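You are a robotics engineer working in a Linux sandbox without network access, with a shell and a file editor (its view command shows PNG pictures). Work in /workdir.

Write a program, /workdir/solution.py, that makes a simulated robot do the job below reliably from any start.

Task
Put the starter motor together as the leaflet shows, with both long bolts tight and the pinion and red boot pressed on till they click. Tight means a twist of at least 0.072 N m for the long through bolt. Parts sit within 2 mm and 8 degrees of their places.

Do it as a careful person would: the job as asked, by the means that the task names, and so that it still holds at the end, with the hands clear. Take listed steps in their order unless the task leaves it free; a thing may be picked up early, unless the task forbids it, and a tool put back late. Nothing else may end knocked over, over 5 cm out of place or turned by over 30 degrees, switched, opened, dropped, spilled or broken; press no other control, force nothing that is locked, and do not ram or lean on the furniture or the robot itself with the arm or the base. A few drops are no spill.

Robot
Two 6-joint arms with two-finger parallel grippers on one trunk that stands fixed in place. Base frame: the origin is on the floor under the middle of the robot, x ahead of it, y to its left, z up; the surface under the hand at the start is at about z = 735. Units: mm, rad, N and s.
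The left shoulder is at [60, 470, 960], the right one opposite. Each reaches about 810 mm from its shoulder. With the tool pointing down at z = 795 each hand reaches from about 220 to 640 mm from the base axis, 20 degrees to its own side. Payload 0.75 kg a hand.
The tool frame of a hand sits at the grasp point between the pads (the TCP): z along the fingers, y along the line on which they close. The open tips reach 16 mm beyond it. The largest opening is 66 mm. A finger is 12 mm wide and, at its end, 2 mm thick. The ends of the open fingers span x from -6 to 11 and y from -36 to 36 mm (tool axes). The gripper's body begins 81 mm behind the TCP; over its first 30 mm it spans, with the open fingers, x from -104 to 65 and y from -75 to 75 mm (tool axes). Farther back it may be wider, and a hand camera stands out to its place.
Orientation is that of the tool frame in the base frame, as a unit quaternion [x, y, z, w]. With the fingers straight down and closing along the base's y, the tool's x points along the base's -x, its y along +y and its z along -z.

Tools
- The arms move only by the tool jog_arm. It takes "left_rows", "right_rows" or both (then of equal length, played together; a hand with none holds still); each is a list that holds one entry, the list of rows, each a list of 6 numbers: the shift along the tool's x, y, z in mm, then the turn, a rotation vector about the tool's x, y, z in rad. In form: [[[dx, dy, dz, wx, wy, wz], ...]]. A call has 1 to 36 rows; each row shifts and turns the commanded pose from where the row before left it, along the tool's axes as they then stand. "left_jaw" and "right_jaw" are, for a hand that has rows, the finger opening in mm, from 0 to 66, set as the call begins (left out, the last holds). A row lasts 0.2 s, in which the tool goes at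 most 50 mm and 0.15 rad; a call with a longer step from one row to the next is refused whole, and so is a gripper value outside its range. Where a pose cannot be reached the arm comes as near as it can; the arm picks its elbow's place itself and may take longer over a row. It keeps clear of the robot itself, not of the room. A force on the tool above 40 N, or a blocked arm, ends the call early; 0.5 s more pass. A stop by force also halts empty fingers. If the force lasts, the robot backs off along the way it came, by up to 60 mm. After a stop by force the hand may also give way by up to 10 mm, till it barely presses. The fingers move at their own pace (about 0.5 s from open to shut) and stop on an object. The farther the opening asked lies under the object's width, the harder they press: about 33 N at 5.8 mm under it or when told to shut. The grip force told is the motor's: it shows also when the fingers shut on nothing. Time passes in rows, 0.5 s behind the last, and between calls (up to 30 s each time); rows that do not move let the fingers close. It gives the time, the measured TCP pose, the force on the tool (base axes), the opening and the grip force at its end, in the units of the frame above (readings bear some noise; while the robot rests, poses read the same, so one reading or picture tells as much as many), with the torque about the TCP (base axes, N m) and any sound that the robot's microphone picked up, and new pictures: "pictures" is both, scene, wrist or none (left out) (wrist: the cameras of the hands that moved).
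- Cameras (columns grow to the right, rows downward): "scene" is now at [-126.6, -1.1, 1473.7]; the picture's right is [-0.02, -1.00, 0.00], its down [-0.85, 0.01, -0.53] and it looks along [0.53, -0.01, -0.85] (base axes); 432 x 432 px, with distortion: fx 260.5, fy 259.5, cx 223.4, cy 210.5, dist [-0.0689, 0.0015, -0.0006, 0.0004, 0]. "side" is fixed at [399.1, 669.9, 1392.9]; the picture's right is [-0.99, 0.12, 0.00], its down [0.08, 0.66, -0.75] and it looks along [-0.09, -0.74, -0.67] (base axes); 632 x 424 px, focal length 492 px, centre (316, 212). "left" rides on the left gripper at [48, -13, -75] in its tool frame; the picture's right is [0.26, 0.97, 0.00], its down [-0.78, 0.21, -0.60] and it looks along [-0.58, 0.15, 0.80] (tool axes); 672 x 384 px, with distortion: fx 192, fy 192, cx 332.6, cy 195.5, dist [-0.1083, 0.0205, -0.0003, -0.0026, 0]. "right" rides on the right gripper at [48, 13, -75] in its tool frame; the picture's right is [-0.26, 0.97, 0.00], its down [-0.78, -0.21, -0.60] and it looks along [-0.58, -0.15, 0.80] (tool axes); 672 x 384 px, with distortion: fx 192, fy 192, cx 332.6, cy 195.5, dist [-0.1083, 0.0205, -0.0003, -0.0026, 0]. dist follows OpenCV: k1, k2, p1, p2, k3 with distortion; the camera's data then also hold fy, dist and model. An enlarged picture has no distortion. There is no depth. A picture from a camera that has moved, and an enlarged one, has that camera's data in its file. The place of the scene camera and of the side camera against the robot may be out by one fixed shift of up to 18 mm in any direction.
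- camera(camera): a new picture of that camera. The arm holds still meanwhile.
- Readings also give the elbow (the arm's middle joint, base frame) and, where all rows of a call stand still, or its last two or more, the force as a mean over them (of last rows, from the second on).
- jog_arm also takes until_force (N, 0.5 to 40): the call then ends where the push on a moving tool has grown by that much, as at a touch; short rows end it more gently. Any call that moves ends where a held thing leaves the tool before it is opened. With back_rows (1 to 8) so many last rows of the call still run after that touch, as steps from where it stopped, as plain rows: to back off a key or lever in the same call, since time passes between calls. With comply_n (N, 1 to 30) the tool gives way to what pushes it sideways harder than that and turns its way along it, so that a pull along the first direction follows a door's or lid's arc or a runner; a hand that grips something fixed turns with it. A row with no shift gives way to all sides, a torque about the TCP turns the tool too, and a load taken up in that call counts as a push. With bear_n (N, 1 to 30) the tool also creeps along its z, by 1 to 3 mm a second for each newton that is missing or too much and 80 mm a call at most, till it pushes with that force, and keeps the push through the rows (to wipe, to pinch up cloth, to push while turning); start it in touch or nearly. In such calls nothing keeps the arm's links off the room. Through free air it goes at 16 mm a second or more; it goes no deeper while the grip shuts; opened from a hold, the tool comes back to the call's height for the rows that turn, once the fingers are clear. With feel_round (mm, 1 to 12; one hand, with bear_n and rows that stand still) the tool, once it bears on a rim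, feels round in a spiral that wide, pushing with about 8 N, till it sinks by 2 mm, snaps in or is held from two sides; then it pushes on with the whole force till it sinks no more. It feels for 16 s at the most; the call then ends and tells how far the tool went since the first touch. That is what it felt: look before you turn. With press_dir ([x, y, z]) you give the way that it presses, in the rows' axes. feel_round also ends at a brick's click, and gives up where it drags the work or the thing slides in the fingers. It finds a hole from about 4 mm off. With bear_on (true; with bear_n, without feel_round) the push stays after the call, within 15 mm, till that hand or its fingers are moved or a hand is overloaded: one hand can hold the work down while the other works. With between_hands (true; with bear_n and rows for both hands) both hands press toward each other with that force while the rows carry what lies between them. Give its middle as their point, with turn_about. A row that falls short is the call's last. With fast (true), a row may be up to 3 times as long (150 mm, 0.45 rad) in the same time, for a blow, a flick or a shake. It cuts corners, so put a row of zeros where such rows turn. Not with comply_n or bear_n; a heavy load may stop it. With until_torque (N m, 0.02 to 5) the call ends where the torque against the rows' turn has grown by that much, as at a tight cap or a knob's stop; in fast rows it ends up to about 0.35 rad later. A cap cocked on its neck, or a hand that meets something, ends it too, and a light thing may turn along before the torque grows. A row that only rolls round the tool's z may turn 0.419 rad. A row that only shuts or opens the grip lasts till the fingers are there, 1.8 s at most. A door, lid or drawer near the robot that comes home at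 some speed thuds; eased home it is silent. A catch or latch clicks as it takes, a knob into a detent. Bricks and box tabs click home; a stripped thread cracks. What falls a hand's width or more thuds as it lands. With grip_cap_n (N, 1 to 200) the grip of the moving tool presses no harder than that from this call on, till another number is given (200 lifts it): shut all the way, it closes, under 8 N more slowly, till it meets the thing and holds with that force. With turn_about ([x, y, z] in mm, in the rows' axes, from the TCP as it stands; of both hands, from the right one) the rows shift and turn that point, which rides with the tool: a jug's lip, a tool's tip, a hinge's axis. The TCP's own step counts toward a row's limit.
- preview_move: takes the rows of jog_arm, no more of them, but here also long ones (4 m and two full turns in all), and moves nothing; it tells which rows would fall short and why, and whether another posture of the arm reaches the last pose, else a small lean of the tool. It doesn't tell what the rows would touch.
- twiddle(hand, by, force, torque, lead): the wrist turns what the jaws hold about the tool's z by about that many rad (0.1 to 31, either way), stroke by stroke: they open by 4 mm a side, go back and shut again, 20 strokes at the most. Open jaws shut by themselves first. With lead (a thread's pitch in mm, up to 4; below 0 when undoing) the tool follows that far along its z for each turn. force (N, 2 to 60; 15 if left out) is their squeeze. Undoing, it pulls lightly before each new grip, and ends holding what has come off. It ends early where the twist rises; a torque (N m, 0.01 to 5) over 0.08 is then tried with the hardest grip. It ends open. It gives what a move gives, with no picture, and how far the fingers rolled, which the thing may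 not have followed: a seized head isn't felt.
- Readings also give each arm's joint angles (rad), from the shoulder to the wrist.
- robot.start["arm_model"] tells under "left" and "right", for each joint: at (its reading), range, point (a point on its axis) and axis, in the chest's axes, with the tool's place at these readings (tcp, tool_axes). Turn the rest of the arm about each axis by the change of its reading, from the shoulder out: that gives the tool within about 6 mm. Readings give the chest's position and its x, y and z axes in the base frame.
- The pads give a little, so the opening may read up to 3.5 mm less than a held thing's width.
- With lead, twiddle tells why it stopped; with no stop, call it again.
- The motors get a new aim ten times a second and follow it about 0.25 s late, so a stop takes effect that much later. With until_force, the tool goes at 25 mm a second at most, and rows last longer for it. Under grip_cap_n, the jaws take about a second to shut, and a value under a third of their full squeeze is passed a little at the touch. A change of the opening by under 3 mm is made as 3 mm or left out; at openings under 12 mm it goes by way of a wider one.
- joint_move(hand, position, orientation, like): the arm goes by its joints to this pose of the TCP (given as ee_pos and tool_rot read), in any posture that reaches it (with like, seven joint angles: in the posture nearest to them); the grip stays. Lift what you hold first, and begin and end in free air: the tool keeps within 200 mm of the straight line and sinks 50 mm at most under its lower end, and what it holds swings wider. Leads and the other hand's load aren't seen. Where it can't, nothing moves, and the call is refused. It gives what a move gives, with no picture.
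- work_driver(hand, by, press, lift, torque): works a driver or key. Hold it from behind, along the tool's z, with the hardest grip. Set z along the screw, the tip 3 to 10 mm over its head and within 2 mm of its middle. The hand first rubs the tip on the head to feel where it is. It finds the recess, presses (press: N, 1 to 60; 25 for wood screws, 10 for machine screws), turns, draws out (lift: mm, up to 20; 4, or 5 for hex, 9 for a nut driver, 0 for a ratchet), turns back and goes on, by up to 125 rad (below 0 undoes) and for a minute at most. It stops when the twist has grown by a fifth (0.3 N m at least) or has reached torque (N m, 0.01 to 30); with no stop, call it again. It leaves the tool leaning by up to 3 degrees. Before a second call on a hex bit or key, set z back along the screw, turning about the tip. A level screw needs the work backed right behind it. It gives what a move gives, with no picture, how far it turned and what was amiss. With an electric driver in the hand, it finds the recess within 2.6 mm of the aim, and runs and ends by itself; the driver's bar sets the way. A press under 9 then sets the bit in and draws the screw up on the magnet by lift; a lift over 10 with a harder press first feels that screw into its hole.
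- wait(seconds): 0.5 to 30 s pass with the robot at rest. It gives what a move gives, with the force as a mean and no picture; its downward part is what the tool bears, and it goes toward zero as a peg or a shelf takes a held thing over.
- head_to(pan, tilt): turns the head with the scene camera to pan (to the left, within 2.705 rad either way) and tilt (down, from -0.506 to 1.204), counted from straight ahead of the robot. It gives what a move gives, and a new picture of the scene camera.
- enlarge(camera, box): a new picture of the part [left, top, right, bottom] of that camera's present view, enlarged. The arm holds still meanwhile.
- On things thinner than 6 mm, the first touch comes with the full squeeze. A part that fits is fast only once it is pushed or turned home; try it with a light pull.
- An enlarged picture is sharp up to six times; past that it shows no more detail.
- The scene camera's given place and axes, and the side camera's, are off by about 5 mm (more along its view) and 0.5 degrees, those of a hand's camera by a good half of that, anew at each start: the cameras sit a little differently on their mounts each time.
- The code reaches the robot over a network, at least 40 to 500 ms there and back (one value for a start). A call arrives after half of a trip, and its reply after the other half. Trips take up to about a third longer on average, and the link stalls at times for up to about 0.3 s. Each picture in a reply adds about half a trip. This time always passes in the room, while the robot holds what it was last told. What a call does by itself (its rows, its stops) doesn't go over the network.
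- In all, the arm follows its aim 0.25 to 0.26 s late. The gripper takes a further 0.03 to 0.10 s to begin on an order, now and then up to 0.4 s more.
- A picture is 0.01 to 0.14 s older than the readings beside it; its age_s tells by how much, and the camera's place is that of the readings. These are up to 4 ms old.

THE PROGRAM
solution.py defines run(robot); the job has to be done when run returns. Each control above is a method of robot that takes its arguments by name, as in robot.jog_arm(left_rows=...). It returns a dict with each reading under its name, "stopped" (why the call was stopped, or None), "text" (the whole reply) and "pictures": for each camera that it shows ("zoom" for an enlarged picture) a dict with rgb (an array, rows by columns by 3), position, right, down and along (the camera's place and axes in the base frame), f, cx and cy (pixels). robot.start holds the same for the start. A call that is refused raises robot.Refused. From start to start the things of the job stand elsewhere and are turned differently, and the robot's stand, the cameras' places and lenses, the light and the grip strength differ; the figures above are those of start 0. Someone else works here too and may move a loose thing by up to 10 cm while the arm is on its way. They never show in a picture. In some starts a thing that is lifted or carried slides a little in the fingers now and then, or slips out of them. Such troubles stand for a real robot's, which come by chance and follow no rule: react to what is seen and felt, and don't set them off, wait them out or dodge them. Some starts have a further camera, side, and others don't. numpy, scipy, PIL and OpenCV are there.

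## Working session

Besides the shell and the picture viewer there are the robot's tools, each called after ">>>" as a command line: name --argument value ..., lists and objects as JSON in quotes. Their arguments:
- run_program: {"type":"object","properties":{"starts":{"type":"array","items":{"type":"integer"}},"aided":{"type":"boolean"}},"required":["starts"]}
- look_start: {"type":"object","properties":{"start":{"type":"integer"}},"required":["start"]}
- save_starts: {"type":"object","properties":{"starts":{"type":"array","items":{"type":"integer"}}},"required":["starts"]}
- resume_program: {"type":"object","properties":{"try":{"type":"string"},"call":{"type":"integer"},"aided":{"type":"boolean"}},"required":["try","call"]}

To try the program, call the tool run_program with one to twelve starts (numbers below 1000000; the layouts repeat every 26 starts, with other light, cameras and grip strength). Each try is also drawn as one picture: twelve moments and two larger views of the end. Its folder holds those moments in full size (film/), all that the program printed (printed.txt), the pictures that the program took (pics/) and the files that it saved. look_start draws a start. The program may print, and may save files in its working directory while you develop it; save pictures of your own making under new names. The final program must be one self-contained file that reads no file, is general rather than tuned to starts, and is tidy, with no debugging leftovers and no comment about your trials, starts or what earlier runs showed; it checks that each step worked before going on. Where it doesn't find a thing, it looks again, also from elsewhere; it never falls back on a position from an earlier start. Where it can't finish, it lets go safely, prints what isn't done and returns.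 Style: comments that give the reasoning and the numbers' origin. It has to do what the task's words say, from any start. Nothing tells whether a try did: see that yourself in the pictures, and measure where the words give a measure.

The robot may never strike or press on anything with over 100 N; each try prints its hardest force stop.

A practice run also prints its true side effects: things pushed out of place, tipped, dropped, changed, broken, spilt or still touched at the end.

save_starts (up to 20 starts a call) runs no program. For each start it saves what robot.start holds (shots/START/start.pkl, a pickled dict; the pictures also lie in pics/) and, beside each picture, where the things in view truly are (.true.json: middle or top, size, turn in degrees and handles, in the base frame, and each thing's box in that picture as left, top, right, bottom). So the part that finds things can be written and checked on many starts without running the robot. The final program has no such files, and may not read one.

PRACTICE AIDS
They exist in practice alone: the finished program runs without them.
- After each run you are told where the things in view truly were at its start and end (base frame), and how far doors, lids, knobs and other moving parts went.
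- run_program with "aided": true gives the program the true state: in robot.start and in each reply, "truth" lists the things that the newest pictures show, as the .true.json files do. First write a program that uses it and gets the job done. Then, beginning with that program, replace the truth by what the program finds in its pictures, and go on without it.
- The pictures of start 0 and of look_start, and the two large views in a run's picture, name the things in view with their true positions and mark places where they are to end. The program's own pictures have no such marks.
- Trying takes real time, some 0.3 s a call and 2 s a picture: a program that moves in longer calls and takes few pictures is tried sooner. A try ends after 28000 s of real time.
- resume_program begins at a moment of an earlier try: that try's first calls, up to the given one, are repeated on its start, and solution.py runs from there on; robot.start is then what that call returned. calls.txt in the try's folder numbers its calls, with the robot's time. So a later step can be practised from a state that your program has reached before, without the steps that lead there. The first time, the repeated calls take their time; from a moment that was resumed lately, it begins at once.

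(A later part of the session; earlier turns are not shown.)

```bash
cd /workdir; cat src/a_geom.py src/b_shapes.py src/c_view.py
```

```text
import functools
import itertools
import math

import cv2
import numpy as np
from scipy.optimize import least_squares
from scipy.spatial import ConvexHull
from scipy.spatial.transform import Rotation

# ---------------------------------------------------------------------------
# Poses: 4 x 4 matrices, lengths in mm
# ---------------------------------------------------------------------------

X, Y, Z = np.eye(3)
DEG = math.pi / 180


def unit(v):
    v = np.asarray(v, float)
    return v / (np.linalg.norm(v, axis=-1, keepdims=True) + 1e-12)


def rot(vector):
    return cv2.Rodrigues(np.asarray(vector, float))[0]


def rotvec(matrix):
    return Rotation.from_matrix(matrix).as_rotvec()


def pose(position=(0, 0, 0), axes=np.eye(3)):
    T = np.eye(4)
    T[:3, :3] = axes
    T[:3, 3] = position
    return T


def inv(T):
    return pose(-T[:3, :3].T @ T[:3, 3], T[:3, :3].T)


def apply(T, points):
    return np.asarray(points, float) @ T[:3, :3].T + T[:3, 3]


def spin(angle):
    return pose(axes=rot(Z * angle))


def up(height):
    return pose(Z * height)


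def nudge(T, step):
    """T shifted by step[:3] and turned about its own origin by step[3:]."""
    return pose(T[:3, 3] + step[:3], rot(step[3:]) @ T[:3, :3])


def gap(A, B):
    """The step that takes A to B."""
    return np.r_[B[:3, 3] - A[:3, 3], rotvec(B[:3, :3] @ A[:3, :3].T)]


def angle_between(a, b):
    return math.atan2(np.linalg.norm(np.cross(a, b)), np.dot(a, b))


def align(a, b):
    """The least rotation that takes direction a to direction b."""
    axis = np.cross(a, b)
    if np.linalg.norm(axis) < 1e-9:
        axis = np.cross(a, X if abs(a[0]) < 0.9 else Y)
    return rot(unit(axis) * angle_between(a, b))


def wrap(angle, period=2 * math.pi):
    return (angle + period / 2) % period - period / 2


def heading(T):
    return math.atan2(T[1, 0], T[0, 0])


# ---------------------------------------------------------------------------
# Solid models: they tell which edges a camera sees
# ---------------------------------------------------------------------------

class Lathe:
    """A solid of revolution about local z. The profile is a list of (r, z)
    corners; a third entry 0 marks a corner that shows no sharp edge."""

    def __init__(self, profile, at=(0, 0)):
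        self.at = np.array([at[0], at[1], 0.0])
        self.corners = np.array([(*c, 1)[:3] for c in profile], float)
        self.start = self.corners[:, :2]
        self.span = np.roll(self.start, -1, 0) - self.start
        real = self.start[:, 0] + self.start[:, 0] + self.span[:, 0] > 0
        self.start, self.span = self.start[real], self.span[real]

    def edges(self, eye, pitch):
        """Points and tangents on the corner circles and the outlines of the walls."""
        points, tangents = [], []
        for r, z, sharp in self.corners:
            if sharp and r > 0:
                n = max(10, int(2 * math.pi * r / pitch))
                a = (np.arange(n) + 0.5) * 2 * math.pi / n
                points.append(np.c_[r * np.cos(a), r * np.sin(a), np.full(n, z)])
                tangents.append(np.c_[-np.sin(a), np.cos(a), np.zeros(n)])
        e = eye - self.at
        for (r, z), (dr, dz) in zip(self.start, self.span):
            if abs(dz) < 1.5:
                continue
            c = (r + (e[2] - z) * dr / dz) / (math.hypot(e[0], e[1]) + 1e-9)
            if abs(c) < 0.97:
                n = max(2, int(abs(dz) / pitch))
                s = (np.arange(n) + 0.5) / n
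                for a in math.atan2(e[1], e[0]) + np.array([-1, 1]) * math.acos(c):
                    out = np.array([math.cos(a), math.sin(a), 0])
                    points.append(np.outer(r + s * dr, out) + np.outer(z + s * dz, Z))
                    tangents.append(np.tile(unit(dr * out + dz * Z), (n, 1)))
        if not points:
            return np.zeros((0, 3)), np.zeros((0, 3))
        return np.vstack(points) + self.at, np.vstack(tangents)

    def hit(self, eye, rays):
        """For each ray eye + t * ray, the first t > 0 on the surface, else inf."""
        e = eye - self.at
        (r, z), (dr, dz) = self.start.T, self.span.T
        rr = (rays[:, :2] ** 2).sum(1)[:, None]
        er = (rays[:, :2] @ e[:2])[:, None]
        ee = e[:2] @ e[:2]
        rz = rays[:, 2:] + 1e-12
        flat = np.abs(dz) < 1e-9
        t = (z[flat] - e[2]) / rz
        s = (np.sqrt(np.maximum(ee + 2 * er * t + rr * t * t, 0)) - r[flat]) / dr[flat]
        found = [np.where((s >= 0) & (s <= 1) & (t > 0), t, np.inf)]
        r, z, dz, slope = r[~flat], z[~flat], dz[~flat], dr[~flat] / dz[~flat]
        r0, r1 = r + slope * (e[2] - z), slope * rz
        a, b, c = rr - r1 * r1 + 1e-12, er - r0 * r1, ee - r0 * r0
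        square = b * b - a * c
        root = np.sqrt(np.maximum(square, 0))
        for t in ((-b - root) / a, (-b + root) / a):
            s = (e[2] + t * rz - z) / dz
            found.append(np.where((square > 0) & (s >= 0) & (s <= 1) & (t > 0), t, np.inf))
        return np.hstack(found).min(1)

    def cloud(self, pitch):
        """Points all over the surface."""
        rings = []
        for start, span in zip(self.start, self.span):
            n = math.ceil(np.linalg.norm(span) / pitch)
            for r, z in start + np.outer(np.arange(n + 1) / max(n, 1), span):
                a = np.linspace(0, 2 * math.pi, math.ceil(2 * math.pi * r / pitch) + 1, endpoint=False)
                rings.append(np.c_[r * np.cos(a), r * np.sin(a), np.full(len(a), z)])
        return np.vstack(rings) + self.at


class Hull:
    """A convex solid, given by its corners."""

    def __init__(self, corners, drawn=True):
        hull = ConvexHull(np.asarray(corners, float))
        self.corners, self.faces = hull.points, hull.simplices
        self.planes = np.unique(hull.equations.round(5), axis=0)
        self.lines = []
        for i, near in enumerate(hull.neighbors if drawn else []):
            for k, j in enumerate(near):
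                if i < j and hull.equations[i, :3] @ hull.equations[j, :3] < 0.9:
                    self.lines.append(hull.points[np.delete(hull.simplices[i], k)])

    def edges(self, eye, pitch):
        points, tangents = [np.zeros((0, 3))], [np.zeros((0, 3))]
        for a, b in self.lines:
            n = max(1, int(np.linalg.norm(b - a) / pitch))
            points.append(a + np.outer((np.arange(n) + 0.5) / n, b - a))
            tangents.append(np.tile(unit(b - a), (n, 1)))
        return np.vstack(points), np.vstack(tangents)

    def hit(self, eye, rays):
        rate = rays @ self.planes[:, :3].T + 1e-12
        t = -(self.planes[:, :3] @ eye + self.planes[:, 3]) / rate
        enter = np.where(rate < 0, t, -np.inf).max(1)
        leave = np.where(rate > 0, t, np.inf).min(1)
        return np.where((enter < leave) & (enter > 0), enter, np.inf)

    def cloud(self, pitch):
        points = []
        for a, b, c in self.corners[self.faces]:
            n = math.ceil(max(np.linalg.norm([a - b, b - c, c - a], axis=1)) / pitch)
            i, j = np.triu_indices(n + 1)
            points.append(a + np.outer(i / n, b - a) + np.outer((n - j) / n, c - a))
        return np.vstack(points)

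    def distance(self, points):
        """How far the points lie outside (a little too small off the corners)."""
        return (points @ self.planes[:, :3].T + self.planes[:, 3]).max(1)


def prism(outline, z0, z1, drawn=True):
    return Hull([(x, y, z) for x, y in outline for z in (z0, z1)], drawn)


def box(x0, x1, y0, y1, z0, z1, drawn=True):
    return prism([(x0, y0), (x1, y0), (x1, y1), (x0, y1)], z0, z1, drawn)


def circle(r, z, at=(0, 0)):
    """A mark or shallow hole: only its outline counts."""
    return Lathe([(r, z - 0.01), (r + 0.01, z, 0), (r, z, 0)], at)


def surface(solids, pitch=2.5):
    points = np.vstack([solid.cloud(pitch) for solid in solids])
    return points[np.unique((points / (0.5 * pitch)).round(), axis=0, return_index=True)[1]]


def depth_along(bodies, eye, rays):
    """First hit of each ray on any of the bodies: (solids, pose) pairs."""
    t = np.full(len(rays), np.inf)
    for solids, T in bodies:
        local_eye, local_rays = apply(inv(T), eye), rays @ T[:3, :3]
        for solid in solids:
            t = np.minimum(t, solid.hit(local_eye, local_rays))
    return t


def visible_edges(solids, T, view, pitch, others=()):
    """The edge points and tangents (model frame) of a body that the view shows."""
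    eye = apply(inv(T), view.eye)
    points, tangents = map(np.vstack, zip(*(s.edges(eye, pitch) for s in solids)))
    world = apply(T, points)
    keep = view.shows(world, 3)
    points, tangents, world = points[keep], tangents[keep], world[keep]
    rays = world - view.eye
    reach = np.linalg.norm(rays, axis=1)
    # A ray that grazes a round wall meets it a little before the outline: try
    # a ray 0.12 mm to either side, and take the point if either gets there.
    side = unit(np.cross(rays, tangents @ T[:3, :3].T))
    own = [depth_along([(solids, T)], view.eye, rays + k * 0.12 * side) for k in (-1, 1)]
    keep = np.maximum(*own) > 1 - 0.3 / reach
    # What other bodies hide is known less well, so keep 0.8 mm from their outlines.
    if others:
        for k in (-1, 1):
            keep[keep] = depth_along(others, view.eye, (rays + k * 0.8 * side)[keep]) > 1 - 1.0 / reach[keep]
    return points[keep], tangents[keep]


# ---------------------------------------------------------------------------
# Pictures, and fitting a model's edges to them
# ---------------------------------------------------------------------------

def camera_pose(picture):
    axes = np.c_[picture["right"], picture["down"], picture["along"]]
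    return pose(picture["position"], Rotation.from_matrix(axes).as_matrix())


class View:
    """A picture and the pose T of the camera that took it."""

    def __init__(self, picture, T=None):
        self.rgb = picture["rgb"]
        self.height, self.width = self.rgb.shape[:2]
        self.f = np.array([picture["f"], picture.get("fy", picture["f"])], float)
        self.centre = np.array([picture["cx"], picture["cy"]], float) + PIXEL_ORIGIN
        self.dist = picture.get("dist")
        self.T = camera_pose(picture) if T is None else T
        self._slopes = {}

    @property
    def eye(self):
        return self.T[:3, 3]

    def project(self, points):
        local = (np.asarray(points, float) - self.eye) @ self.T[:3, :3]
        xy = local[..., :2] / np.maximum(local[..., 2:], 1e-3)
        if self.dist is not None:
            k1, k2, p1, p2, k3 = self.dist
            x, y = xy[..., 0], xy[..., 1]
            r2 = np.minimum(x * x + y * y, 6.0)
            g = 1 + r2 * (k1 + r2 * (k2 + r2 * k3))
            xy = np.stack([x * g + 2 * p1 * x * y + p2 * (r2 + 2 * x * x),
                           y * g + p1 * (r2 + 2 * y * y) + 2 * p2 * x * y], -1)
        return xy * self.f + self.centre

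    def rays(self, pixels):
        xy = (np.asarray(pixels, float).reshape(-1, 2) - self.centre) / self.f
        if self.dist is not None:
            xy = cv2.undistortPoints(xy[:, None], np.eye(3), np.asarray(self.dist, float))[:, 0]
        return unit(np.c_[xy, np.ones(len(xy))] @ self.T[:3, :3].T)

    def shows(self, points, margin=0):
        u, v = np.moveaxis(self.project(points), -1, 0)
        ahead = (np.asarray(points, float) - self.eye) @ self.T[:3, 2] > 5
        return ahead & (u >= margin) & (v >= margin) & (u < self.width - 1 - margin) & (v < self.height - 1 - margin)

    def scale(self, point):
        """Pixels per mm at a point."""
        return self.f[0] / max((point - self.eye) @ self.T[:3, 2], 5.0)

    def slopes(self, blur):
        """The colour gradient as a tensor (xx, xy, yy). It is taken on a log
        scale, so that it does not depend on the light, with colour counted
        double, since shading and wood grain change brightness more than hue."""
        if blur not in self._slopes:
            log = np.log(cv2.GaussianBlur(self.rgb.astype(np.float32), (0, 0), blur) + 25)
            grey = log.mean(2, keepdims=True)
            log = grey + 2 * (log - grey)
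            gx, gy = (cv2.Scharr(log, cv2.CV_32F, *d) * (blur / 32) for d in ((1, 0), (0, 1)))
            self._slopes[blur] = np.dstack([(gx * gx).mean(2), (gx * gy).mean(2), (gy * gy).mean(2)])
        return self._slopes[blur]

    def strength(self, pixels, normals, blur):
        """How much the picture changes across edges with these normals, less
        what it changes along them. pixels: (edges, trials, 2)."""
        pixels = pixels.astype(np.float32)
        t = cv2.remap(self.slopes(blur), pixels[..., 0], pixels[..., 1], cv2.INTER_LINEAR)
        nx, ny = normals[:, :1].astype(np.float32), normals[:, 1:].astype(np.float32)
        across = t[..., 0] * nx * nx + 2 * t[..., 1] * nx * ny + t[..., 2] * ny * ny
        along = t[..., 0] + t[..., 2] - across
        return np.sqrt(np.maximum(across - 4 * along, 0))


PIXEL_ORIGIN = 0.0
# A step of some 7 % in brightness gives this strength; grain stays well under it.
EDGE_LEVEL = 0.025


def edge_pixels(view, T, points, tangents):
    world = apply(T, points)
    pixels = view.project(world)
    run = unit(view.project(world + 0.05 * tangents @ T[:3, :3].T) - pixels)
    return pixels, np.c_[-run[:, 1], run[:, 0]]


def saturate(strength):
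    return strength ** 2 / (strength ** 2 + EDGE_LEVEL ** 2)


def nearest_edges(view, pixels, normals, reach, blur):
    """For each edge point: the offset along its normal to the likeliest edge
    in the picture within about `reach` pixels, and a weight for it."""
    offsets = np.arange(-math.ceil(2.5 * reach + 1), math.ceil(2.5 * reach + 1) + 0.1, 0.5)
    s = view.strength(pixels[:, None] + offsets[None, :, None] * normals[:, None], normals, blur)
    left, mid, right = s[:, :-2], s[:, 1:-1], s[:, 2:]
    peak = (mid > left) & (mid >= right)
    where = offsets[1:-1] + 0.25 * (left - right) / np.minimum(left - 2 * mid + right, -1e-9) * peak
    weight = peak * saturate(mid) * np.exp(-0.5 * (where / reach) ** 2)
    total = weight.sum(1) + 1e-9
    return (weight * where).sum(1) / total, total / (total + 0.3)


def best_shift(view, pixels, normals, radius, step, blur):
    """The shift of the whole outline that lays it best on edges, and its score."""
    ticks = np.arange(-math.ceil(radius / step), math.ceil(radius / step) + 1) * step
    shifts = np.stack(np.meshgrid(ticks, ticks), -1).reshape(-1, 2)
    shifts = shifts[np.linalg.norm(shifts, axis=1) <= radius + step / 2][:32000]
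    score = saturate(view.strength(pixels[:, None] + shifts[None], normals, blur)).mean(0)
    return shifts[score.argmax()], score.max()


def pixel_jacobian(view, world, normals, pivot):
    """How far each edge point moves along its normal for each part of a step."""
    base = view.project(world)
    gradient = np.stack([((view.project(world + 0.01 * d) - base) * normals).sum(1) for d in (X, Y, Z)], 1) / 0.01
    return np.hstack([gradient, np.cross(world - pivot, gradient)])


def fit_edges(solids, T, views, spread, others=(), start=4.0, anchor=None):
    """Refine the pose T of a body on the edges in the views. spread: how far
    (3 mm, 3 rad, along the world's axes) the pose may lie from the anchor.
    Returns the pose, the share of its edges found, and the pose's covariance."""
    anchor = T if anchor is None else anchor
    prior = np.diag(1 / np.square(spread)) if np.ndim(spread) == 1 else np.linalg.inv(spread)
    reaches = [r for r in (12.0, 8.0, 5.5, 4.0, 2.8, 2.0, 1.4, 1.0) if r <= start] + [0.8]
    share, H = 0.0, prior
    for stage, reach in enumerate(reaches):
        if stage % 3 == 0:
            edges = [visible_edges(solids, T, v, 3 / v.scale(T[:3, 3]), others) for v in views]
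        for _ in range(2):
            H, g, found = prior.copy(), prior @ gap(T, anchor), []
            for view, (points, tangents) in zip(views, edges):
                if len(points) < 8:
                    continue
                pixels, normals = edge_pixels(view, T, points, tangents)
                offset, weight = nearest_edges(view, pixels, normals, reach, 1.0 if reach < 3 else 2.0)
                J = pixel_jacobian(view, apply(T, points), normals, T[:3, 3])
                # Neighbouring points err together, so each counts as if 1.5 px unsure.
                w = weight / max(1.5, reach) ** 2
                H += J.T @ (J * w[:, None])
                g += J.T @ (w * offset)
                found.append(weight)
            T = nudge(T, np.linalg.solve(H, g))
            share = float(np.concatenate(found).mean()) if found else 0.0
    return T, share, np.linalg.inv(H)


def slide_to_edges(solids, T, view, radius, others=()):
    """Move T across the line of sight, by up to radius mm, to where its edges fit best."""
    scale = view.scale(T[:3, 3])
    points, tangents = visible_edges(solids, T, view, 5 / scale, others)
    if len(points) < 8:
        return T, 0.0
    every = max(1, len(points) // 250)
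    pixels, normals = edge_pixels(view, T, points[::every], tangents[::every])
    step = max(1.5, radius * scale / 30)
    shift, score = best_shift(view, pixels, normals, radius * scale, step, 2.0 if step < 3 else 3.0)
    centre = apply(T, points.mean(0))
    old, new = view.rays([view.project(centre), view.project(centre) + shift])
    return nudge(T, np.r_[(new - old) * np.linalg.norm(centre - view.eye), 0, 0, 0]), score
```

```bash
cd /workdir; cat src/d_hand.py src/e_arm.py
```

```text
# ---------------------------------------------------------------------------
# The hand's shape in the tool frame, measured on pictures of it
# ---------------------------------------------------------------------------

TIP = 16.0  # the fingertips' z
TIP_MIDDLE = 3.5  # the x of the middle of their 10 mm edge
# Cross sections of a finger: z, x from and to, y from and to (outward from the tip's inner face).
FINGER_SECTIONS = [(TIP, -1.5, 8.5, -0.12, 1.65), (-4, -8.5, 12.43, 1.84, 10.54), (-26, -17, 17.5, 3.9, 20),
                   (-33, -20, 22, 4.6, 23), (-45, -26, 30, 5.5, 27), (-56, -23, 24, 4, 27), (-78, -21, 21, 3, 26)]
PALM = [box(-25, 23, -77, 77, -110, -77, False),  # the rail that the fingers run on
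        box(20, 69, -26, 26, -102, -67, False),  # the camera
        box(-108, -20, -28, 28, -155, -81, False),  # an empty camera mount
        box(-38, 38, -42, 42, -240, -105, False)]  # motors and wrist


@functools.lru_cache(maxsize=64)
def finger_pair(opening):
    solids = []
    for side in (-1, 1):
        for first, last in ((0, 1), (1, 2), (2, 6)):
            corners = [(x, side * (opening / 2 + y), z) for z, x0, x1, y0, y1 in FINGER_SECTIONS[first:last + 1]
                       for x in (x1, x0) for y in (y0, y1)]
            solids.append(Hull(corners, False))
            if first == 0:
                # The edges near the tip that the hand's camera sees.
                solids[-1].lines = [solids[-1].corners[[a, b]] for a, b in ((0, 2), (0, 1), (2, 6), (1, 5), (0, 4))]
    return solids


def fingers(opening):
    return finger_pair(round(opening, 1))


def hand_axes(yaw, tilt, roll=0.0):
    """Tool axes with the fingers down and the camera looking along yaw; tilt
    leans the fingers toward yaw, roll leans them sideways."""
    return rot(Z * yaw) @ rot(-Y * tilt) @ rot(X * roll) @ np.diag([-1.0, 1.0, -1.0])


# ---------------------------------------------------------------------------
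# One arm: its kinematics, their errors, and moves that allow for joint friction
# ---------------------------------------------------------------------------

MOVING_JOINTS = [0, 1, 3, 4, 5, 6]  # the model's third joint is rigid
WAIST, SHOULDER, ELBOW, FOREARM, PITCH, ROLL = range(6)
UPPER_ARM, LOWER_ARM, HAND_LENGTH = 306.0, 300.0, 200.0  # from the arm model
STRETCH = 597.0  # shoulder to wrist: the elbow is then still bent by 20 degrees
# How far the true arm may differ from the read one: offset, sag and play of the six joints (rad;
# the makers speak of 2 to 6 degrees), a shift of the whole arm (mm), and the hand's seat (mm, rad).
ERROR_SPREAD = np.r_[0.02, 0.015, 0.015, 0.04, 0.03, 0.06, [0.01] * 6, [0.004] * 6, [15] * 3, [1] * 3, [0.005] * 3]
STIFFNESS = np.array([43, 265, 227, 10, 37, 10]) * 1e3  # of the joints, N mm per rad


class Trouble(Exception):
    """A step did not go as it should."""


class Arm:
    """Joint angles q are always as the motors read them. The true hand lies
    where `true_pose` puts it, once `errors` has been calibrated."""

    def __init__(self, robot, side):
        self.robot, self.side = robot, side
        model = robot.start["arm_model"][side]
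        chest = pose(robot.start["chest position"], np.array(robot.start["chest axes"]).T)
        self.rest = np.array(model["at"])[MOVING_JOINTS]
        self.limits = np.array(model["range"])[MOVING_JOINTS]
        self.points = apply(chest, np.array(model["point"])[MOVING_JOINTS])
        self.axes = unit(np.array(model["axis"])[MOVING_JOINTS] @ chest[:3, :3].T)
        self.home = chest @ pose(model["tcp"], Rotation.from_matrix(np.array(model["tool_axes"]).T).as_matrix())
        self.errors = np.zeros(len(ERROR_SPREAD))
        self.drift, self.load = np.zeros(6), 0.0  # what `dead_band` has yet to learn; the load in N
        self.take(robot.start)
        self.aim, self.aim_known = self.read, False
        self.lens = robot.start["pictures"][side]
        self.mount = self.told_mount = inv(self.read) @ camera_pose(self.lens)

    # -- kinematics

    def forward(self, q, jacobian=False):
        R, t, axes, points = np.eye(3), np.zeros(3), [], []
        for axis, point, turn in zip(self.axes, self.points, q - self.rest):
            axes.append(R @ axis)
            points.append(R @ point + t)
            step = rot(axis * turn)
            t, R = t + R @ (point - step @ point), R @ step
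        T = pose(t, R) @ self.home
        if not jacobian:
            return T
        axes, arms = np.array(axes).T, (T[:3, 3] - np.array(points)).T
        return T, np.vstack([axes[[1, 2, 0]] * arms[[2, 0, 1]] - axes[[2, 0, 1]] * arms[[1, 2, 0]], axes])

    def inverse(self, T, q):
        """The angles near q at which the model gives T; None if it is out of reach."""
        scale = np.array([1, 1, 1, HAND_LENGTH, HAND_LENGTH, HAND_LENGTH])
        q = np.array(q, float)
        for _ in range(40):
            now, J = self.forward(q, True)
            miss, J = gap(now, T) * scale, J * scale[:, None]
            if np.abs(miss).max() < 0.01:
                return q
            step = np.linalg.solve(J.T @ J + np.eye(6), J.T @ miss)
            q += step * min(1, 0.3 / np.abs(step).max())
        return None

    def offsets(self, q, errors):
        """True minus read joint angles: a fixed part, and sag and play under the hand's weight."""
        T, J = self.forward(q, True)
        x, y = -0.5 * HAND_LENGTH * T[:2, 2]
        lever = J[2] + J[3] * y - J[4] * x
        return errors[:6] + errors[6:12] * lever / 400 + errors[12:18] * np.tanh(lever / 15)

    def true_pose(self, q, errors=None):
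        e = self.errors if errors is None else errors
        return pose(e[18:21]) @ self.forward(q + self.offsets(q, e)) @ pose(e[21:24], rot(e[24:27]))

    def solve(self, T, near=None):
        """The read angles that bring the true hand to T: next to `near`, or else with the elbow up."""
        e = self.errors
        T = pose(-e[18:21]) @ T @ inv(pose(e[21:24], rot(e[24:27])))
        if near is None:
            was, new = (wrist_of(P) - self.points[SHOULDER] for P in (self.home, T))
            swing = wrap(math.atan2(new[1], new[0]) - math.atan2(was[1], was[0]))
            near = np.array([self.rest[WAIST] + swing * self.axes[WAIST, 2], 0.6, 1.4, 0, 1.0, 0])
            near[ROLL] = heading(inv(self.forward(near)) @ T) * (self.axes[ROLL] @ self.home[:3, 2])
        true = self.inverse(T, near + self.offsets(near, e))
        if true is None:
            raise Trouble(f"the {self.side} arm cannot reach")
        return true - self.offsets(true - self.offsets(near, e), e)

    @property
    def shoulder(self):
        return self.points[SHOULDER] + self.errors[18:21]

    def strain(self, T):
        """For an array of tool poses: about 0 if easy, more near the arm's limits, inf beyond them."""
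        fingers_way, reach = T[..., :3, 2], wrist_of(T) - self.shoulder
        d = np.linalg.norm(reach, axis=-1)
        slope = np.arcsin(reach[..., 2] / d) - np.arccos(
            np.clip((d * d + LOWER_ARM ** 2 - UPPER_ARM ** 2) / (2 * d * LOWER_ARM), -1, 1))
        forearm = unit(reach * [1, 1, 0]) * np.cos(slope)[..., None] + Z * np.sin(slope)[..., None]
        hinge = unit(np.cross(forearm, fingers_way))
        pitch, roll, twist = (np.arccos(np.clip((a * b).sum(-1), -1, 1)) for a, b in (
            (forearm, fingers_way), (hinge, T[..., :3, 1]), (hinge, unit(np.cross(Z, reach)))))
        # The straighter the elbow, the less exactly the hand comes to rest.
        cost = (np.maximum(d - 520, 0) / 25) ** 2 + (np.maximum(np.abs(pitch - 1.1) - 0.5, 0) / 0.15) ** 2
        # The wrist locks up when straight, and the hand meets the forearm when bent far.
        able = (d < STRETCH) & (d > 260) & (pitch > 0.3) & (pitch < 1.8) & (roll < 2.75) & (twist < 1.5)
        return np.where(able, cost + (roll / 2) ** 4 + twist ** 2, np.inf)

    def within_reach(self, T):
        """T, drawn toward the shoulder as far as it has to be."""
        reach = wrist_of(T) - self.shoulder
        excess = np.linalg.norm(reach[:2]) - math.sqrt(max(STRETCH ** 2 - reach[2] ** 2, 0))
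        return pose(-unit(reach * [1, 1, 0]) * max(excess, 0)) @ T

    # -- readings and pictures

    def take(self, reply):
        def get(name):
            return np.array(reply[f"{self.side}_{name}"], float)

        self.reply = reply
        self.read = pose(get("ee_pos"), Rotation.from_quat(get("tool_rot")).as_matrix())
        # Angles and orientation are good to 0.7 mrad, the position to 0.05 mm: weigh them so.
        angles = get("joint angles")[MOVING_JOINTS]
        T, J = self.forward(angles, True)
        weight = np.repeat([7e-4 / 0.05, 1], 3) ** 2
        self.q = angles + np.linalg.solve(J.T * weight @ J + np.eye(6), J.T * weight @ gap(T, self.read))
        self.force, self.width = get("contact_force"), float(get("grip_width"))
        return reply

    @property
    def tool(self):
        return self.true_pose(self.q)

    def view_of(self, picture):
        q = self.inverse(camera_pose(picture) @ inv(self.told_mount), self.q)
        self.q = self.q if q is None else q
        view = View(picture, self.tool @ self.mount)
        view.q, view.tool, view.hand = self.q, self.tool, (fingers(self.width), self.tool)
        return view

    def look(self, points):
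        """A picture, enlarged to just hold these points."""
        frame = zoom_frame(View(self.lens, self.tool @ self.mount), points)
        return self.view_of(self.robot.enlarge(camera=self.side, box=frame)["pictures"]["zoom"])

    # -- moves

    def play(self, commands, jaw=None, **options):
        """Command these joint angles, one row each."""
        if jaw is not None:
            options[f"{self.side}_jaw"] = float(np.clip(jaw, 0, 66))
        rows = []
        for q in commands:
            start = self.aim
            whole = gap(start, self.forward(q))
            parts = max(1, math.ceil(np.linalg.norm(whole[:3]) / 49), math.ceil(np.linalg.norm(whole[3:]) / 0.148))
            for k in range(parts):
                step = inv(self.aim) @ nudge(start, whole * (k + 1) / parts)
                # The robot reads rows to 0.1 mm and 0.1 mrad; its aim is the sum of what it read.
                shift, turn = step[:3, 3].round(1), rotvec(step[:3, :3]).round(4)
                self.aim = self.aim @ pose(shift, rot(turn))
                rows.append([*shift.tolist(), *turn.tolist()])
        for first in range(0, len(rows), 36):
            self.take(self.robot.jog_arm(**{f"{self.side}_rows": [rows[first:first + 36]]}, **options))
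            if self.reply["stopped"]:
                self.lose_aim()
                raise Trouble(f"the {self.side} arm stopped: {self.reply['stopped']}")

    def lose_aim(self):
        """The robot has set the aim itself, to about where the hand is."""
        self.aim, self.aim_known = self.read, False

    def find_aim(self):
        """Only joint_move sets the aim outright: send it to where the hand already is."""
        if not self.aim_known:
            aim = self.forward(self.q + self.dead_band(self.q)[0])
            place, turn = aim[:3, 3].round(1), Rotation.from_matrix(aim[:3, :3]).as_quat().round(4)
            self.take(self.robot.joint_move(hand=self.side, position=place.tolist(), orientation=turn.tolist()))
            self.aim, self.aim_known = pose(place, Rotation.from_quat(turn).as_matrix()), True

    def dead_band(self, q):
        """A joint stays put while its command lies within `friction` of its angle plus `sag`.
        The figures (mrad) come from moving each joint to and fro at several reaches."""
        T, J = self.forward(q, True)
        reach = np.linalg.norm((T[:3, 3] - 150 * T[:3, 2] - self.points[SHOULDER])[:2])
        sag = np.array([0, 2.9 - 0.059 * reach, -4.7, 0, -1.3, 0]) + [0, 0, 0, 0.03, 0.035, 0] * J[2]
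        friction = np.array([2.3, 7 + 0.0272 * reach, 6, 2.1, 4, 2.4])
        return sag / 1000 + self.drift + J[2] * self.load / STIFFNESS, friction / 1000

    def follow(self, angles, free=True, **options):
        """Take the joints through these angles, each command leading its joint by the
        friction. The last row takes the lead off again, or the joints would creep on."""
        start, last, way, commands = self.q, self.q, np.zeros(6), []
        for q in angles:
            moves = np.abs(q - last) > 6e-4
            way, last = np.where(moves, np.sign(q - last), way), np.where(moves, q, last)
            sag, friction = self.dead_band(q)
            commands.append(q + sag + way * friction)
        self.play(commands + commands[-1:] * 2 + [angles[-1] + sag], **options)
        if free:
            slid = np.abs(self.q - start) > 0.012
            self.drift = np.clip(self.drift + 0.15 * slid * np.clip(angles[-1] - self.q, -0.005, 0.005), -0.01, 0.01)

    def line(self, T, start=None, pace=12.0):
        """Joint angles along the straight way to T."""
        q = self.q if start is None else start
        begin = self.true_pose(q)
        whole, angles = gap(begin, T), []
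        for share in eased(max(np.linalg.norm(whole[:3]) / pace, np.linalg.norm(whole[3:]) / 0.08)):
            q = self.solve(nudge(begin, whole * share), q)
            angles.append(q)
        return angles

    def sweep(self, start, end):
        """Joint angles along the even turn of all joints from start to end."""
        way = np.linalg.norm(self.forward(end)[:3, 3] - self.forward(start)[:3, 3])
        return [start + (end - start) * share for share in eased(max(way / 32, np.abs(end - start).max() / 0.1))]

    def go(self, T, pace=12.0, **options):
        self.follow(self.line(T, pace=pace), **options)

    def set_jaw(self, opening, rows=3, **options):
        self.take(self.robot.jog_arm(**{f"{self.side}_rows": [[[0] * 6] * rows], f"{self.side}_jaw": opening}, **options))

    def settle(self, T, point, across=0.5, along=1.0, tries=4):
        """Bring a point of the hand to where it lies for the tool pose T. Each call lands
        about 0.45 mm off at random, so it may take a few."""
        for _ in range(tries):
            miss = apply(T, point) - apply(self.tool, point)
            if math.hypot(*miss[:2]) < across and abs(miss[2]) < along and np.abs(gap(self.tool, T)[3:]).max() < DEG:
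                return
            self.go(T)


def wrist_of(T):
    return T[..., :3, 3] - HAND_LENGTH * T[..., :3, 2]


def eased(steps):
    """Shares of a way of so many full steps, starting and ending gently."""
    if steps < 0.6:
        return np.ones(1)
    n = math.ceil(steps) + 2
    speed = np.minimum(np.minimum(np.arange(n) + 1, n - np.arange(n) - 0.4), 2.5)
    return np.cumsum(speed) / speed.sum()


def zoom_frame(view, points):
    """The box in the camera's whole field that holds the points, in the field's own shape."""
    pixels = view.project(points)
    size = np.array([view.width, view.height])
    low, high = np.clip(pixels.min(0), 0, size), np.clip(pixels.max(0), 0, size)
    half = size * np.clip(((high - low) / size).max(), 1 / 6, 1) / 2
    middle = np.clip((low + high) / 2, half, size - half)
    return [int(round(v)) for v in (*(middle - half), *(middle + half))]


CUBE_DIRECTIONS = unit([d for d in itertools.product((-1, 0, 1), repeat=3) if any(d)])


def ball(centre, radius):
    """Points that stand for a ball, to frame a picture with."""
    return np.asarray(centre) + radius * CUBE_DIRECTIONS
```

```bash
cd /workdir; cat src/f_parts.py src/g_room.py src/h_calibrate.py
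```

```text
# ---------------------------------------------------------------------------
# The parts, measured on enlarged pictures. Each model stands on z = 0 the way
# up that it goes into the motor, whose axis is the bracket's z.
# ---------------------------------------------------------------------------

class Kind:
    """solids: the shape. grips: (point between the fingertips, width, direction in which the
    fingers close or None for any). fold: how many turns about z look alike (0: any)."""

    def __init__(self, name, solids, grips=(), fold=0):
        self.name, self.solids, self.grips, self.fold = name, solids, grips, fold
        self.cloud = surface(solids)
        self.height = self.cloud[:, 2].max()
        self.radius = np.hypot(self.cloud[:, 0], self.cloud[:, 1]).max()
        self.middle = Z * self.height / 2
        self.outline = self.cloud[ConvexHull(self.cloud).vertices]


def turned(outline, angle):
    return np.array(outline) @ rot(Z * angle)[:2, :2].T


def only_lines(hull, wanted):
    hull.lines = [line for line in hull.lines if wanted(line)]
    return hull


EAR = 34.0  # from the motor's axis to each bolt, along the bracket's y
STUD = -40.0  # the terminal stud, along the bracket's x
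BOX = 15.0  # the middle of each brush box, along the holder's y

BRACKET = Kind("end bracket", [
    Lathe([(4.4, 0, 0), (30, 0, 0), (30, 10.1), (25.1, 10.1, 0), (25.1, 16.6), (24.2, 17.4), (23.05, 17.4),
           (23.05, 6.8, 0), (13.7, 6.8, 0), (13.7, 12), (11.85, 12), (11.3, 11.3), (11.3, 7.5, 0), (4.95, 7.5),
           (4.4, 6.8)]),
    Lathe([(0, 6.8, 0), (6.95, 6.8), (6.95, 10.1), (3, 10.1, 0), (3, 21.5, 0), (2, 22.5), (0, 22.5, 0)], (STUD, 0)),
    only_lines(prism([(25, -17.9), (44.1, -30), (52, -27.9), (52, 27.9), (44.1, 30), (25, 17.9)], 0, 6.45),
               lambda line: line[:, 0].max() > 26 and line[:, 2].max() > 1),
    box(-48, -26, -8, 8, 0, 6.8, False),
    *(Lathe([(2.4, 0, 0), (6.83, 0, 0), (6.83, 10.5), (4.25, 10.5), (2.4, 8.7)], (0, y)) for y in (-EAR, EAR)),
    *(Lathe([(0, 6.8, 0), (1.97, 6.8, 0), (1.97, 17.2, 0), (1.13, 18.5), (0, 18.5, 0)], (x, 0)) for x in (-18, 18)),
    *(circle(3.27, 6.45, (44.1, y)) for y in (-20, 20))], fold=1)

BEARING = Kind("bearing", [
    Lathe([(4, 0, 0), (11, 0), (11, 6), (10.49, 7), (9.34, 7), (6.09, 7), (4.7, 7), (4, 6.25)])],
    [((0, 0, 3.8), 22, None)])

HOLDER = Kind("brush holder", [
    Lathe([(11.55, 0), (22.55, 0), (22.55, 2), (11.55, 2)]),
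    *(circle(2.4, 2, (x, 0)) for x in (-18.1, 18.1)),
    *(box(-7.74, 7.74, s * 20.3, s * 21.3, 2, 9) for s in (-1, 1)),
    *(box(k * 6.74, k * 7.74, s * 8.7, s * 21.3, 2, 9) for s in (-1, 1) for k in (-1, 1))],
    [((0, 0, 5.5), 42.6, 90 * DEG), ((0, BOX, 5.5), 15.5, 0), ((0, -BOX, 5.5), 15.5, 0)], fold=2)

BRUSH = Kind("brush", [
    box(-6, 6, -4.95, 4.95, 0, 11.5),
    Lathe([(0, 11.5, 0), (1.64, 11.5, 0), (1.64, 12.2), (0, 12.2, 0)])],
    [((0, 0, 7.6), 12, 0), ((0, 0, 7.6), 9.9, 90 * DEG)], fold=2)

ARMATURE = Kind("armature", [
    Lathe([(0, 0, 0), (3.2, 0, 0), (3.88, 0.8), (3.88, 14.65, 0), (8, 14.65), (8, 25, 0), (15.37, 27.5, 0),
           (15.37, 30.5, 0), (17.5, 30.5), (17.5, 54.7), (15.37, 54.7, 0), (15.37, 58), (6.06, 62, 0), (6.06, 64.7),
           (3.88, 64.7, 0), (3.88, 88), (3.1, 88, 0), (3.1, 99, 0), (2.1, 100), (0, 100, 0)])],
    [((0, 0, 41), 35, None)])

RING = Kind("seal ring", [
    Lathe([(26.4, 0, 0), (28, 0, 0), (28.7, 0.8), (28.7, 2.1), (28, 2.9, 0), (26.4, 2.9, 0), (25.7, 2.1),
           (25.7, 0.8)])],
    [((0, 0, -0.3), 57.4, None)])

HOUSING = Kind("housing", [
    Lathe([(25.66, 0, 0), (27, 0), (27, 56), (25.66, 56), (25.66, 44.5, 0), (20.4, 44.5), (19, 43, 0), (19, 13, 0),
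           (20.4, 11.5, 0), (25.66, 11.5, 0)])],
    [((0, 0, 40), 54, None)])

SHIM = Kind("shim", [Lathe([(4.34, 0, 0), (8.95, 0, 0), (8.95, 1.6), (4.34, 1.6)])], [((0, 0, -0.8), 17.9, None)])

COVER = Kind("nose cover", [
    Lathe([(4.2, 0, 0), (24, 0, 0), (24, 4.7, 0), (28.3, 4.7), (28.3, 9.2), (12.2, 9.2, 0), (12.2, 21.3),
           (11.6, 22), (4.9, 22), (4.2, 21.3)]),
    *(Lathe([(2.6, 4.2, 0), (6.88, 4.2), (6.88, 9.85), (3.05, 9.85), (2.6, 9.4)], (0, y)) for y in (-EAR, EAR))],
    [((0, 0, 12.5), 24.4, None)], fold=2)

BOLT = Kind("through bolt", [
    Lathe([(0, 0, 0), (1.7, 0, 0), (2.23, 0.6), (2.23, 69.7, 0), (4.46, 69.7), (4.46, 73, 0), (3.31, 74), (0, 74, 0)])],
    [((0, 0, 69), 8.9, None)])

PINION = Kind("pinion", [
    Lathe([(3.19, 0, 0), (8.68, 0, 0), (8.68, 10, 0), (5.67, 10), (5.67, 13), (3.87, 13), (3.19, 12.4)]),
    *(only_lines(prism(turned([(8.48, -1.96), (10.74, -1.27), (10.74, 1.27), (8.48, 1.96)], k * 40 * DEG), 0, 10),
                 lambda line: np.hypot(line[:, 0], line[:, 1]).max() > 10) for k in range(9))],
    [((0, 0, 4), 21.2, None)], fold=9)

BOOT = Kind("boot", [
    Lathe([(0, 12, 0), (3.33, 12, 0), (3.33, 1), (4.46, 0), (7.44, 0), (7.44, 12.8, 0), (6.9, 15, 0), (5.6, 16.8, 0),
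           (3.1, 18, 0), (0, 18, 0)])],
    [((0, 0, 7), 14.9, None)])

# The parts board, with its top at z = 0: the bolts' block, the armature's stand and the ring's rails.
BOARD = box(-145, 145, -300, 300, -10, 0)
FIXTURES = [box(89, 111, -266, -194, 0, 50), box(86, 118, 104, 136, 0, 16),
            box(-58, -2, 239, 243, 0, 8), box(-58, -2, 267, 271, 0, 8)]
BOARD_THICKNESS = 10.0


# ---------------------------------------------------------------------------
# What lies where, and ways for a hand that keep clear of it
# ---------------------------------------------------------------------------

BENCH_Z = 735.0  # the height given for the work surface; the arms are calibrated to it
BOARD_Z = BENCH_Z + BOARD_THICKNESS
PLATFORM = box(-400, 205, -700, 700, 700, 812, False)  # the robot's own base plate
FAR = 30.0  # clearances beyond this are not told apart


class Part:
    def __init__(self, kind):
        self.kind = kind
        self.T = None  # its pose, as last seen

    @property
    def body(self):
        return self.kind.solids, self.T

    @property
    def centre(self):
        return apply(self.T, self.kind.middle)


class Room:
    def __init__(self):
        self.parts = []
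        self.board = None
        self.walls = [PLATFORM]
        self.fixture_cloud = surface(FIXTURES, 3.5)

    def cloud(self, without=()):
        """Points on everything that stands on the bench."""
        clouds = [apply(p.T, p.kind.cloud) for p in self.parts if p.T is not None and p not in without]
        if self.board is not None:
            clouds.append(apply(self.board, self.fixture_cloud))
        return np.vstack([np.zeros((0, 3))] + clouds)

    def bodies(self, without=(), near=None):
        """What can hide something near this point."""
        return [p.body for p in self.parts if p.T is not None and p not in without
                and np.linalg.norm((p.centre - near)[:2]) < 90]

    def headroom(self, points):
        """The least distance of the points from bench, board and walls."""
        least = min(points[:, 2].min() - BENCH_Z, *(wall.distance(points).min() for wall in self.walls))
        if self.board is not None:
            least = min(least, BOARD.distance(apply(inv(self.board), points)).min())
        return least

    def clearance(self, T, hulls, cloud):
        """The least distance of these solids, carried by the tool at T, from the room and the cloud."""
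        least = min(FAR, self.headroom(apply(T, np.vstack([hull.corners for hull in hulls]))))
        local = apply(inv(T), cloud[np.abs(cloud[:, :2] - T[:2, 3]).max(1) < 220])
        for hull in hulls:
            close = local[local[:, 2] < hull.corners[:, 2].max() + least]
            close = close[((close > hull.corners.min(0) - least) & (close < hull.corners.max(0) + least)).all(1)]
            if len(close):
                least = min(least, hull.distance(close).min())
        return least

    def travel(self, arm, T, load=(), without=(), margin=12.0, **options):
        """Go to T by the lowest way that keeps the margin: up, across and down."""
        arm.find_aim()
        hulls, cloud, start = fingers(arm.width) + PALM + list(load), self.cloud(without), arm.tool
        ends = [self.clearance(P, hulls, cloud) for P in (start, T)]

        def clear(angles, least):
            return all(self.clearance(arm.true_pose(q), hulls, cloud) >= least for q in angles)

        for rise in (0, 15, 30, 50, 75, 100, 130, 170, 220):
            level = min(start[2, 3], T[2, 3]) + rise
            high = [arm.within_reach(up(level - P[2, 3]) @ P) if level > P[2, 3] + 1 else P for P in (start, T)]
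            rising = [] if high[0] is start else arm.line(high[0], pace=22)
            across = arm.sweep(rising[-1] if rising else arm.q, arm.solve(high[1]))
            between = [(a + b) / 2 for a, b in zip(across, across[1:])]
            if clear(across + between, min(margin, *(end + rise / 2 - 1 for end in ends))):
                sinking = [] if high[1] is T else arm.line(T, across[-1], pace=22)
                if clear(rising, min(ends[0], margin) - 2) and clear(sinking, min(ends[1], margin) - 2):
                    return arm.follow(rising + across + sinking, **options)
        raise Trouble(f"no clear way for the {arm.side} arm")

    def viewpoints(self, arm, point, distance, yaws, tilts, roll=0.0, margin=20.0, without=()):
        """Tool poses that point the fingers at a place from this far off, the easiest first."""
        away = point - arm.shoulder
        poses = np.array([pose(point, hand_axes(math.atan2(away[1], away[0]) + yaw * DEG, tilt * DEG, roll * DEG))
                          @ pose((-12, 0, -TIP - distance)) for yaw in yaws for tilt in tilts])
        cost = arm.strain(poses) + [(yaw - yaws[0]) ** 2 / 900 + (tilt - tilts[0]) ** 2 / 100
                                    for yaw in yaws for tilt in tilts]
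        cloud = self.cloud(without)
        for i in np.argsort(cost):
            if np.isfinite(cost[i]) and self.clearance(poses[i], fingers(66) + PALM, cloud) >= margin:
                yield cost[i], poses[i]

    def park(self, arm):
        """Off to its own side, out of the other arm's way and the head camera's sight."""
        place = arm.points[SHOULDER] + [260, 40 * np.sign(arm.shoulder[1]), 0]
        if np.linalg.norm(arm.tool[:3, 3] - place) > 40:
            self.travel(arm, pose(place, hand_axes(-0.3 * np.sign(arm.shoulder[1]), 0)), margin=25, jaw=66)


# ---------------------------------------------------------------------------
# Calibration: each hand's camera on its own fingertips, each arm on the bracket
# ---------------------------------------------------------------------------

def calibrate_mount(arm):
    """Find where the camera sits on the hand. The fingertips are one rigid model per opening,
    so each picture is fitted as if the camera had been moved to put its finger at opening 0."""
    pictures = []
    for opening in (66, 24):
        arm.set_jaw(opening)
        for side in (-1, 1):
            frame = zoom_frame(View(arm.lens, arm.mount), ball([4, side * (arm.width / 2 + 2), 6], 15))
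            picture = arm.robot.enlarge(camera=arm.side, box=frame)["pictures"]["zoom"]
            pictures.append((picture, side, arm.width))
    arm.set_jaw(66)
    return fit_mount(arm, pictures)


def fit_mount(arm, pictures):
    best = None
    for depth in (-5, 0, 5):
        # Each fingertip's apparent place gives a line on which the camera lies.
        A, b, shares = np.eye(3) / 5 ** 2, arm.told_mount[:3, 3] / 5 ** 2, []
        for picture, side, opening in pictures:
            view, tip = View(picture, arm.told_mount), [fingers(opening)[0 if side < 0 else 3]]
            T = pose(unit(np.array([TIP_MIDDLE, 0, TIP]) - view.eye) * depth)
            T, _ = slide_to_edges(tip, T, view, 7)
            T, share, cover = fit_edges(tip, T, [view], [3, 3, 3, 1e-4, 1e-4, 1e-4], start=5.5)
            weight = np.linalg.inv(cover[:3, :3] + 0.1 ** 2 * np.eye(3)) * (share > 0.3)
            A, b = A + weight, b + weight @ (view.eye - T[:3, 3])
            shares.append(share)
        if best is None or np.mean(shares) > best[0]:
            best = np.mean(shares), np.linalg.solve(A, b)
    arm.mount = pose(best[1], arm.told_mount[:3, :3])
    return best[0]


def fit_errors(arm, sights, target):
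    """The arm's errors that best explain where its camera saw the target from each posture."""
    def misfit(x):
        errors = x * ERROR_SPREAD
        # The model leaves about 0.3 mm and 3 mrad unexplained.
        return np.r_[np.ravel([gap(target, arm.true_pose(q, errors) @ arm.mount @ seen) / np.repeat([0.3, 0.003], 3)
                               for q, seen in sights]), x]

    result = least_squares(misfit, arm.errors / ERROR_SPREAD, loss="soft_l1", f_scale=2.0, max_nfev=12)
    arm.errors = result.x * ERROR_SPREAD
    return np.abs(result.fun[:-len(ERROR_SPREAD)]).max()


# Yaw, tilt and roll of the hand (degrees): wide apart, so that they tell the joints' errors apart.
CALIBRATION_VIEWS = [(0, 15, 0), (0, 35, 0), (-50, 20, -15), (-60, 0, 15), (60, 0, -15), (50, 25, 15), (0, 0, 0)]


def calibrate(arm, room, bracket):
    """Before this the hand may be 30 mm off, so the first looks are from well above."""
    sights = []
    for yaw, tilt, roll in CALIBRATION_VIEWS:
        rough = len(sights) < 2
        spots = (spot for distance in ((130, 160) if rough else (70, 100, 130)) for spot in room.viewpoints(
            arm, bracket.centre, distance, [yaw, yaw / 2], range(tilt, 55, 5), roll, FAR if rough else 20))
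        _, spot = next(spots, (None, None))
        if spot is None:
            continue
        room.travel(arm, spot, margin=FAR if rough else 20)
        if arm.mount is arm.told_mount:
            calibrate_mount(arm)
        doubt = 45 if not sights else 12
        view = arm.look(ball(bracket.centre, 48 + doubt / 2))
        others = [view.hand] + room.bodies([bracket], bracket.centre)
        T, share = match(BRACKET, [bracket.T @ spin(a * DEG) for a in ((-8, -4, 0, 4, 8) if rough else (0,))],
                         view, doubt, [20, 20, 20, 0.1, 0.1, 0.1], others)
        if share > 0.35:
            sights.append((view.q, inv(view.T) @ T))
            fit_errors(arm, sights, bracket.T)
    if len(sights) < 4:
        raise Trouble(f"the {arm.side} hand does not see the bracket")
    return sights


def match(kind, guesses, view, doubt, spread, others, keep=2):
    """The best fit that comes of these guesses, each up to `doubt` mm off across the view."""
    slid = sorted((slide_to_edges(kind.solids, T, view, doubt, others) for T in guesses), key=lambda s: -s[1])
    fits = [fit_edges(kind.solids, T, [view], spread, others, 8)[:2] for T, _ in slid[:keep]]
    T, _ = max(fits, key=lambda fit: fit[1])
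    return fit_edges(kind.solids, T, [view], spread, others, 2)[:2]
```

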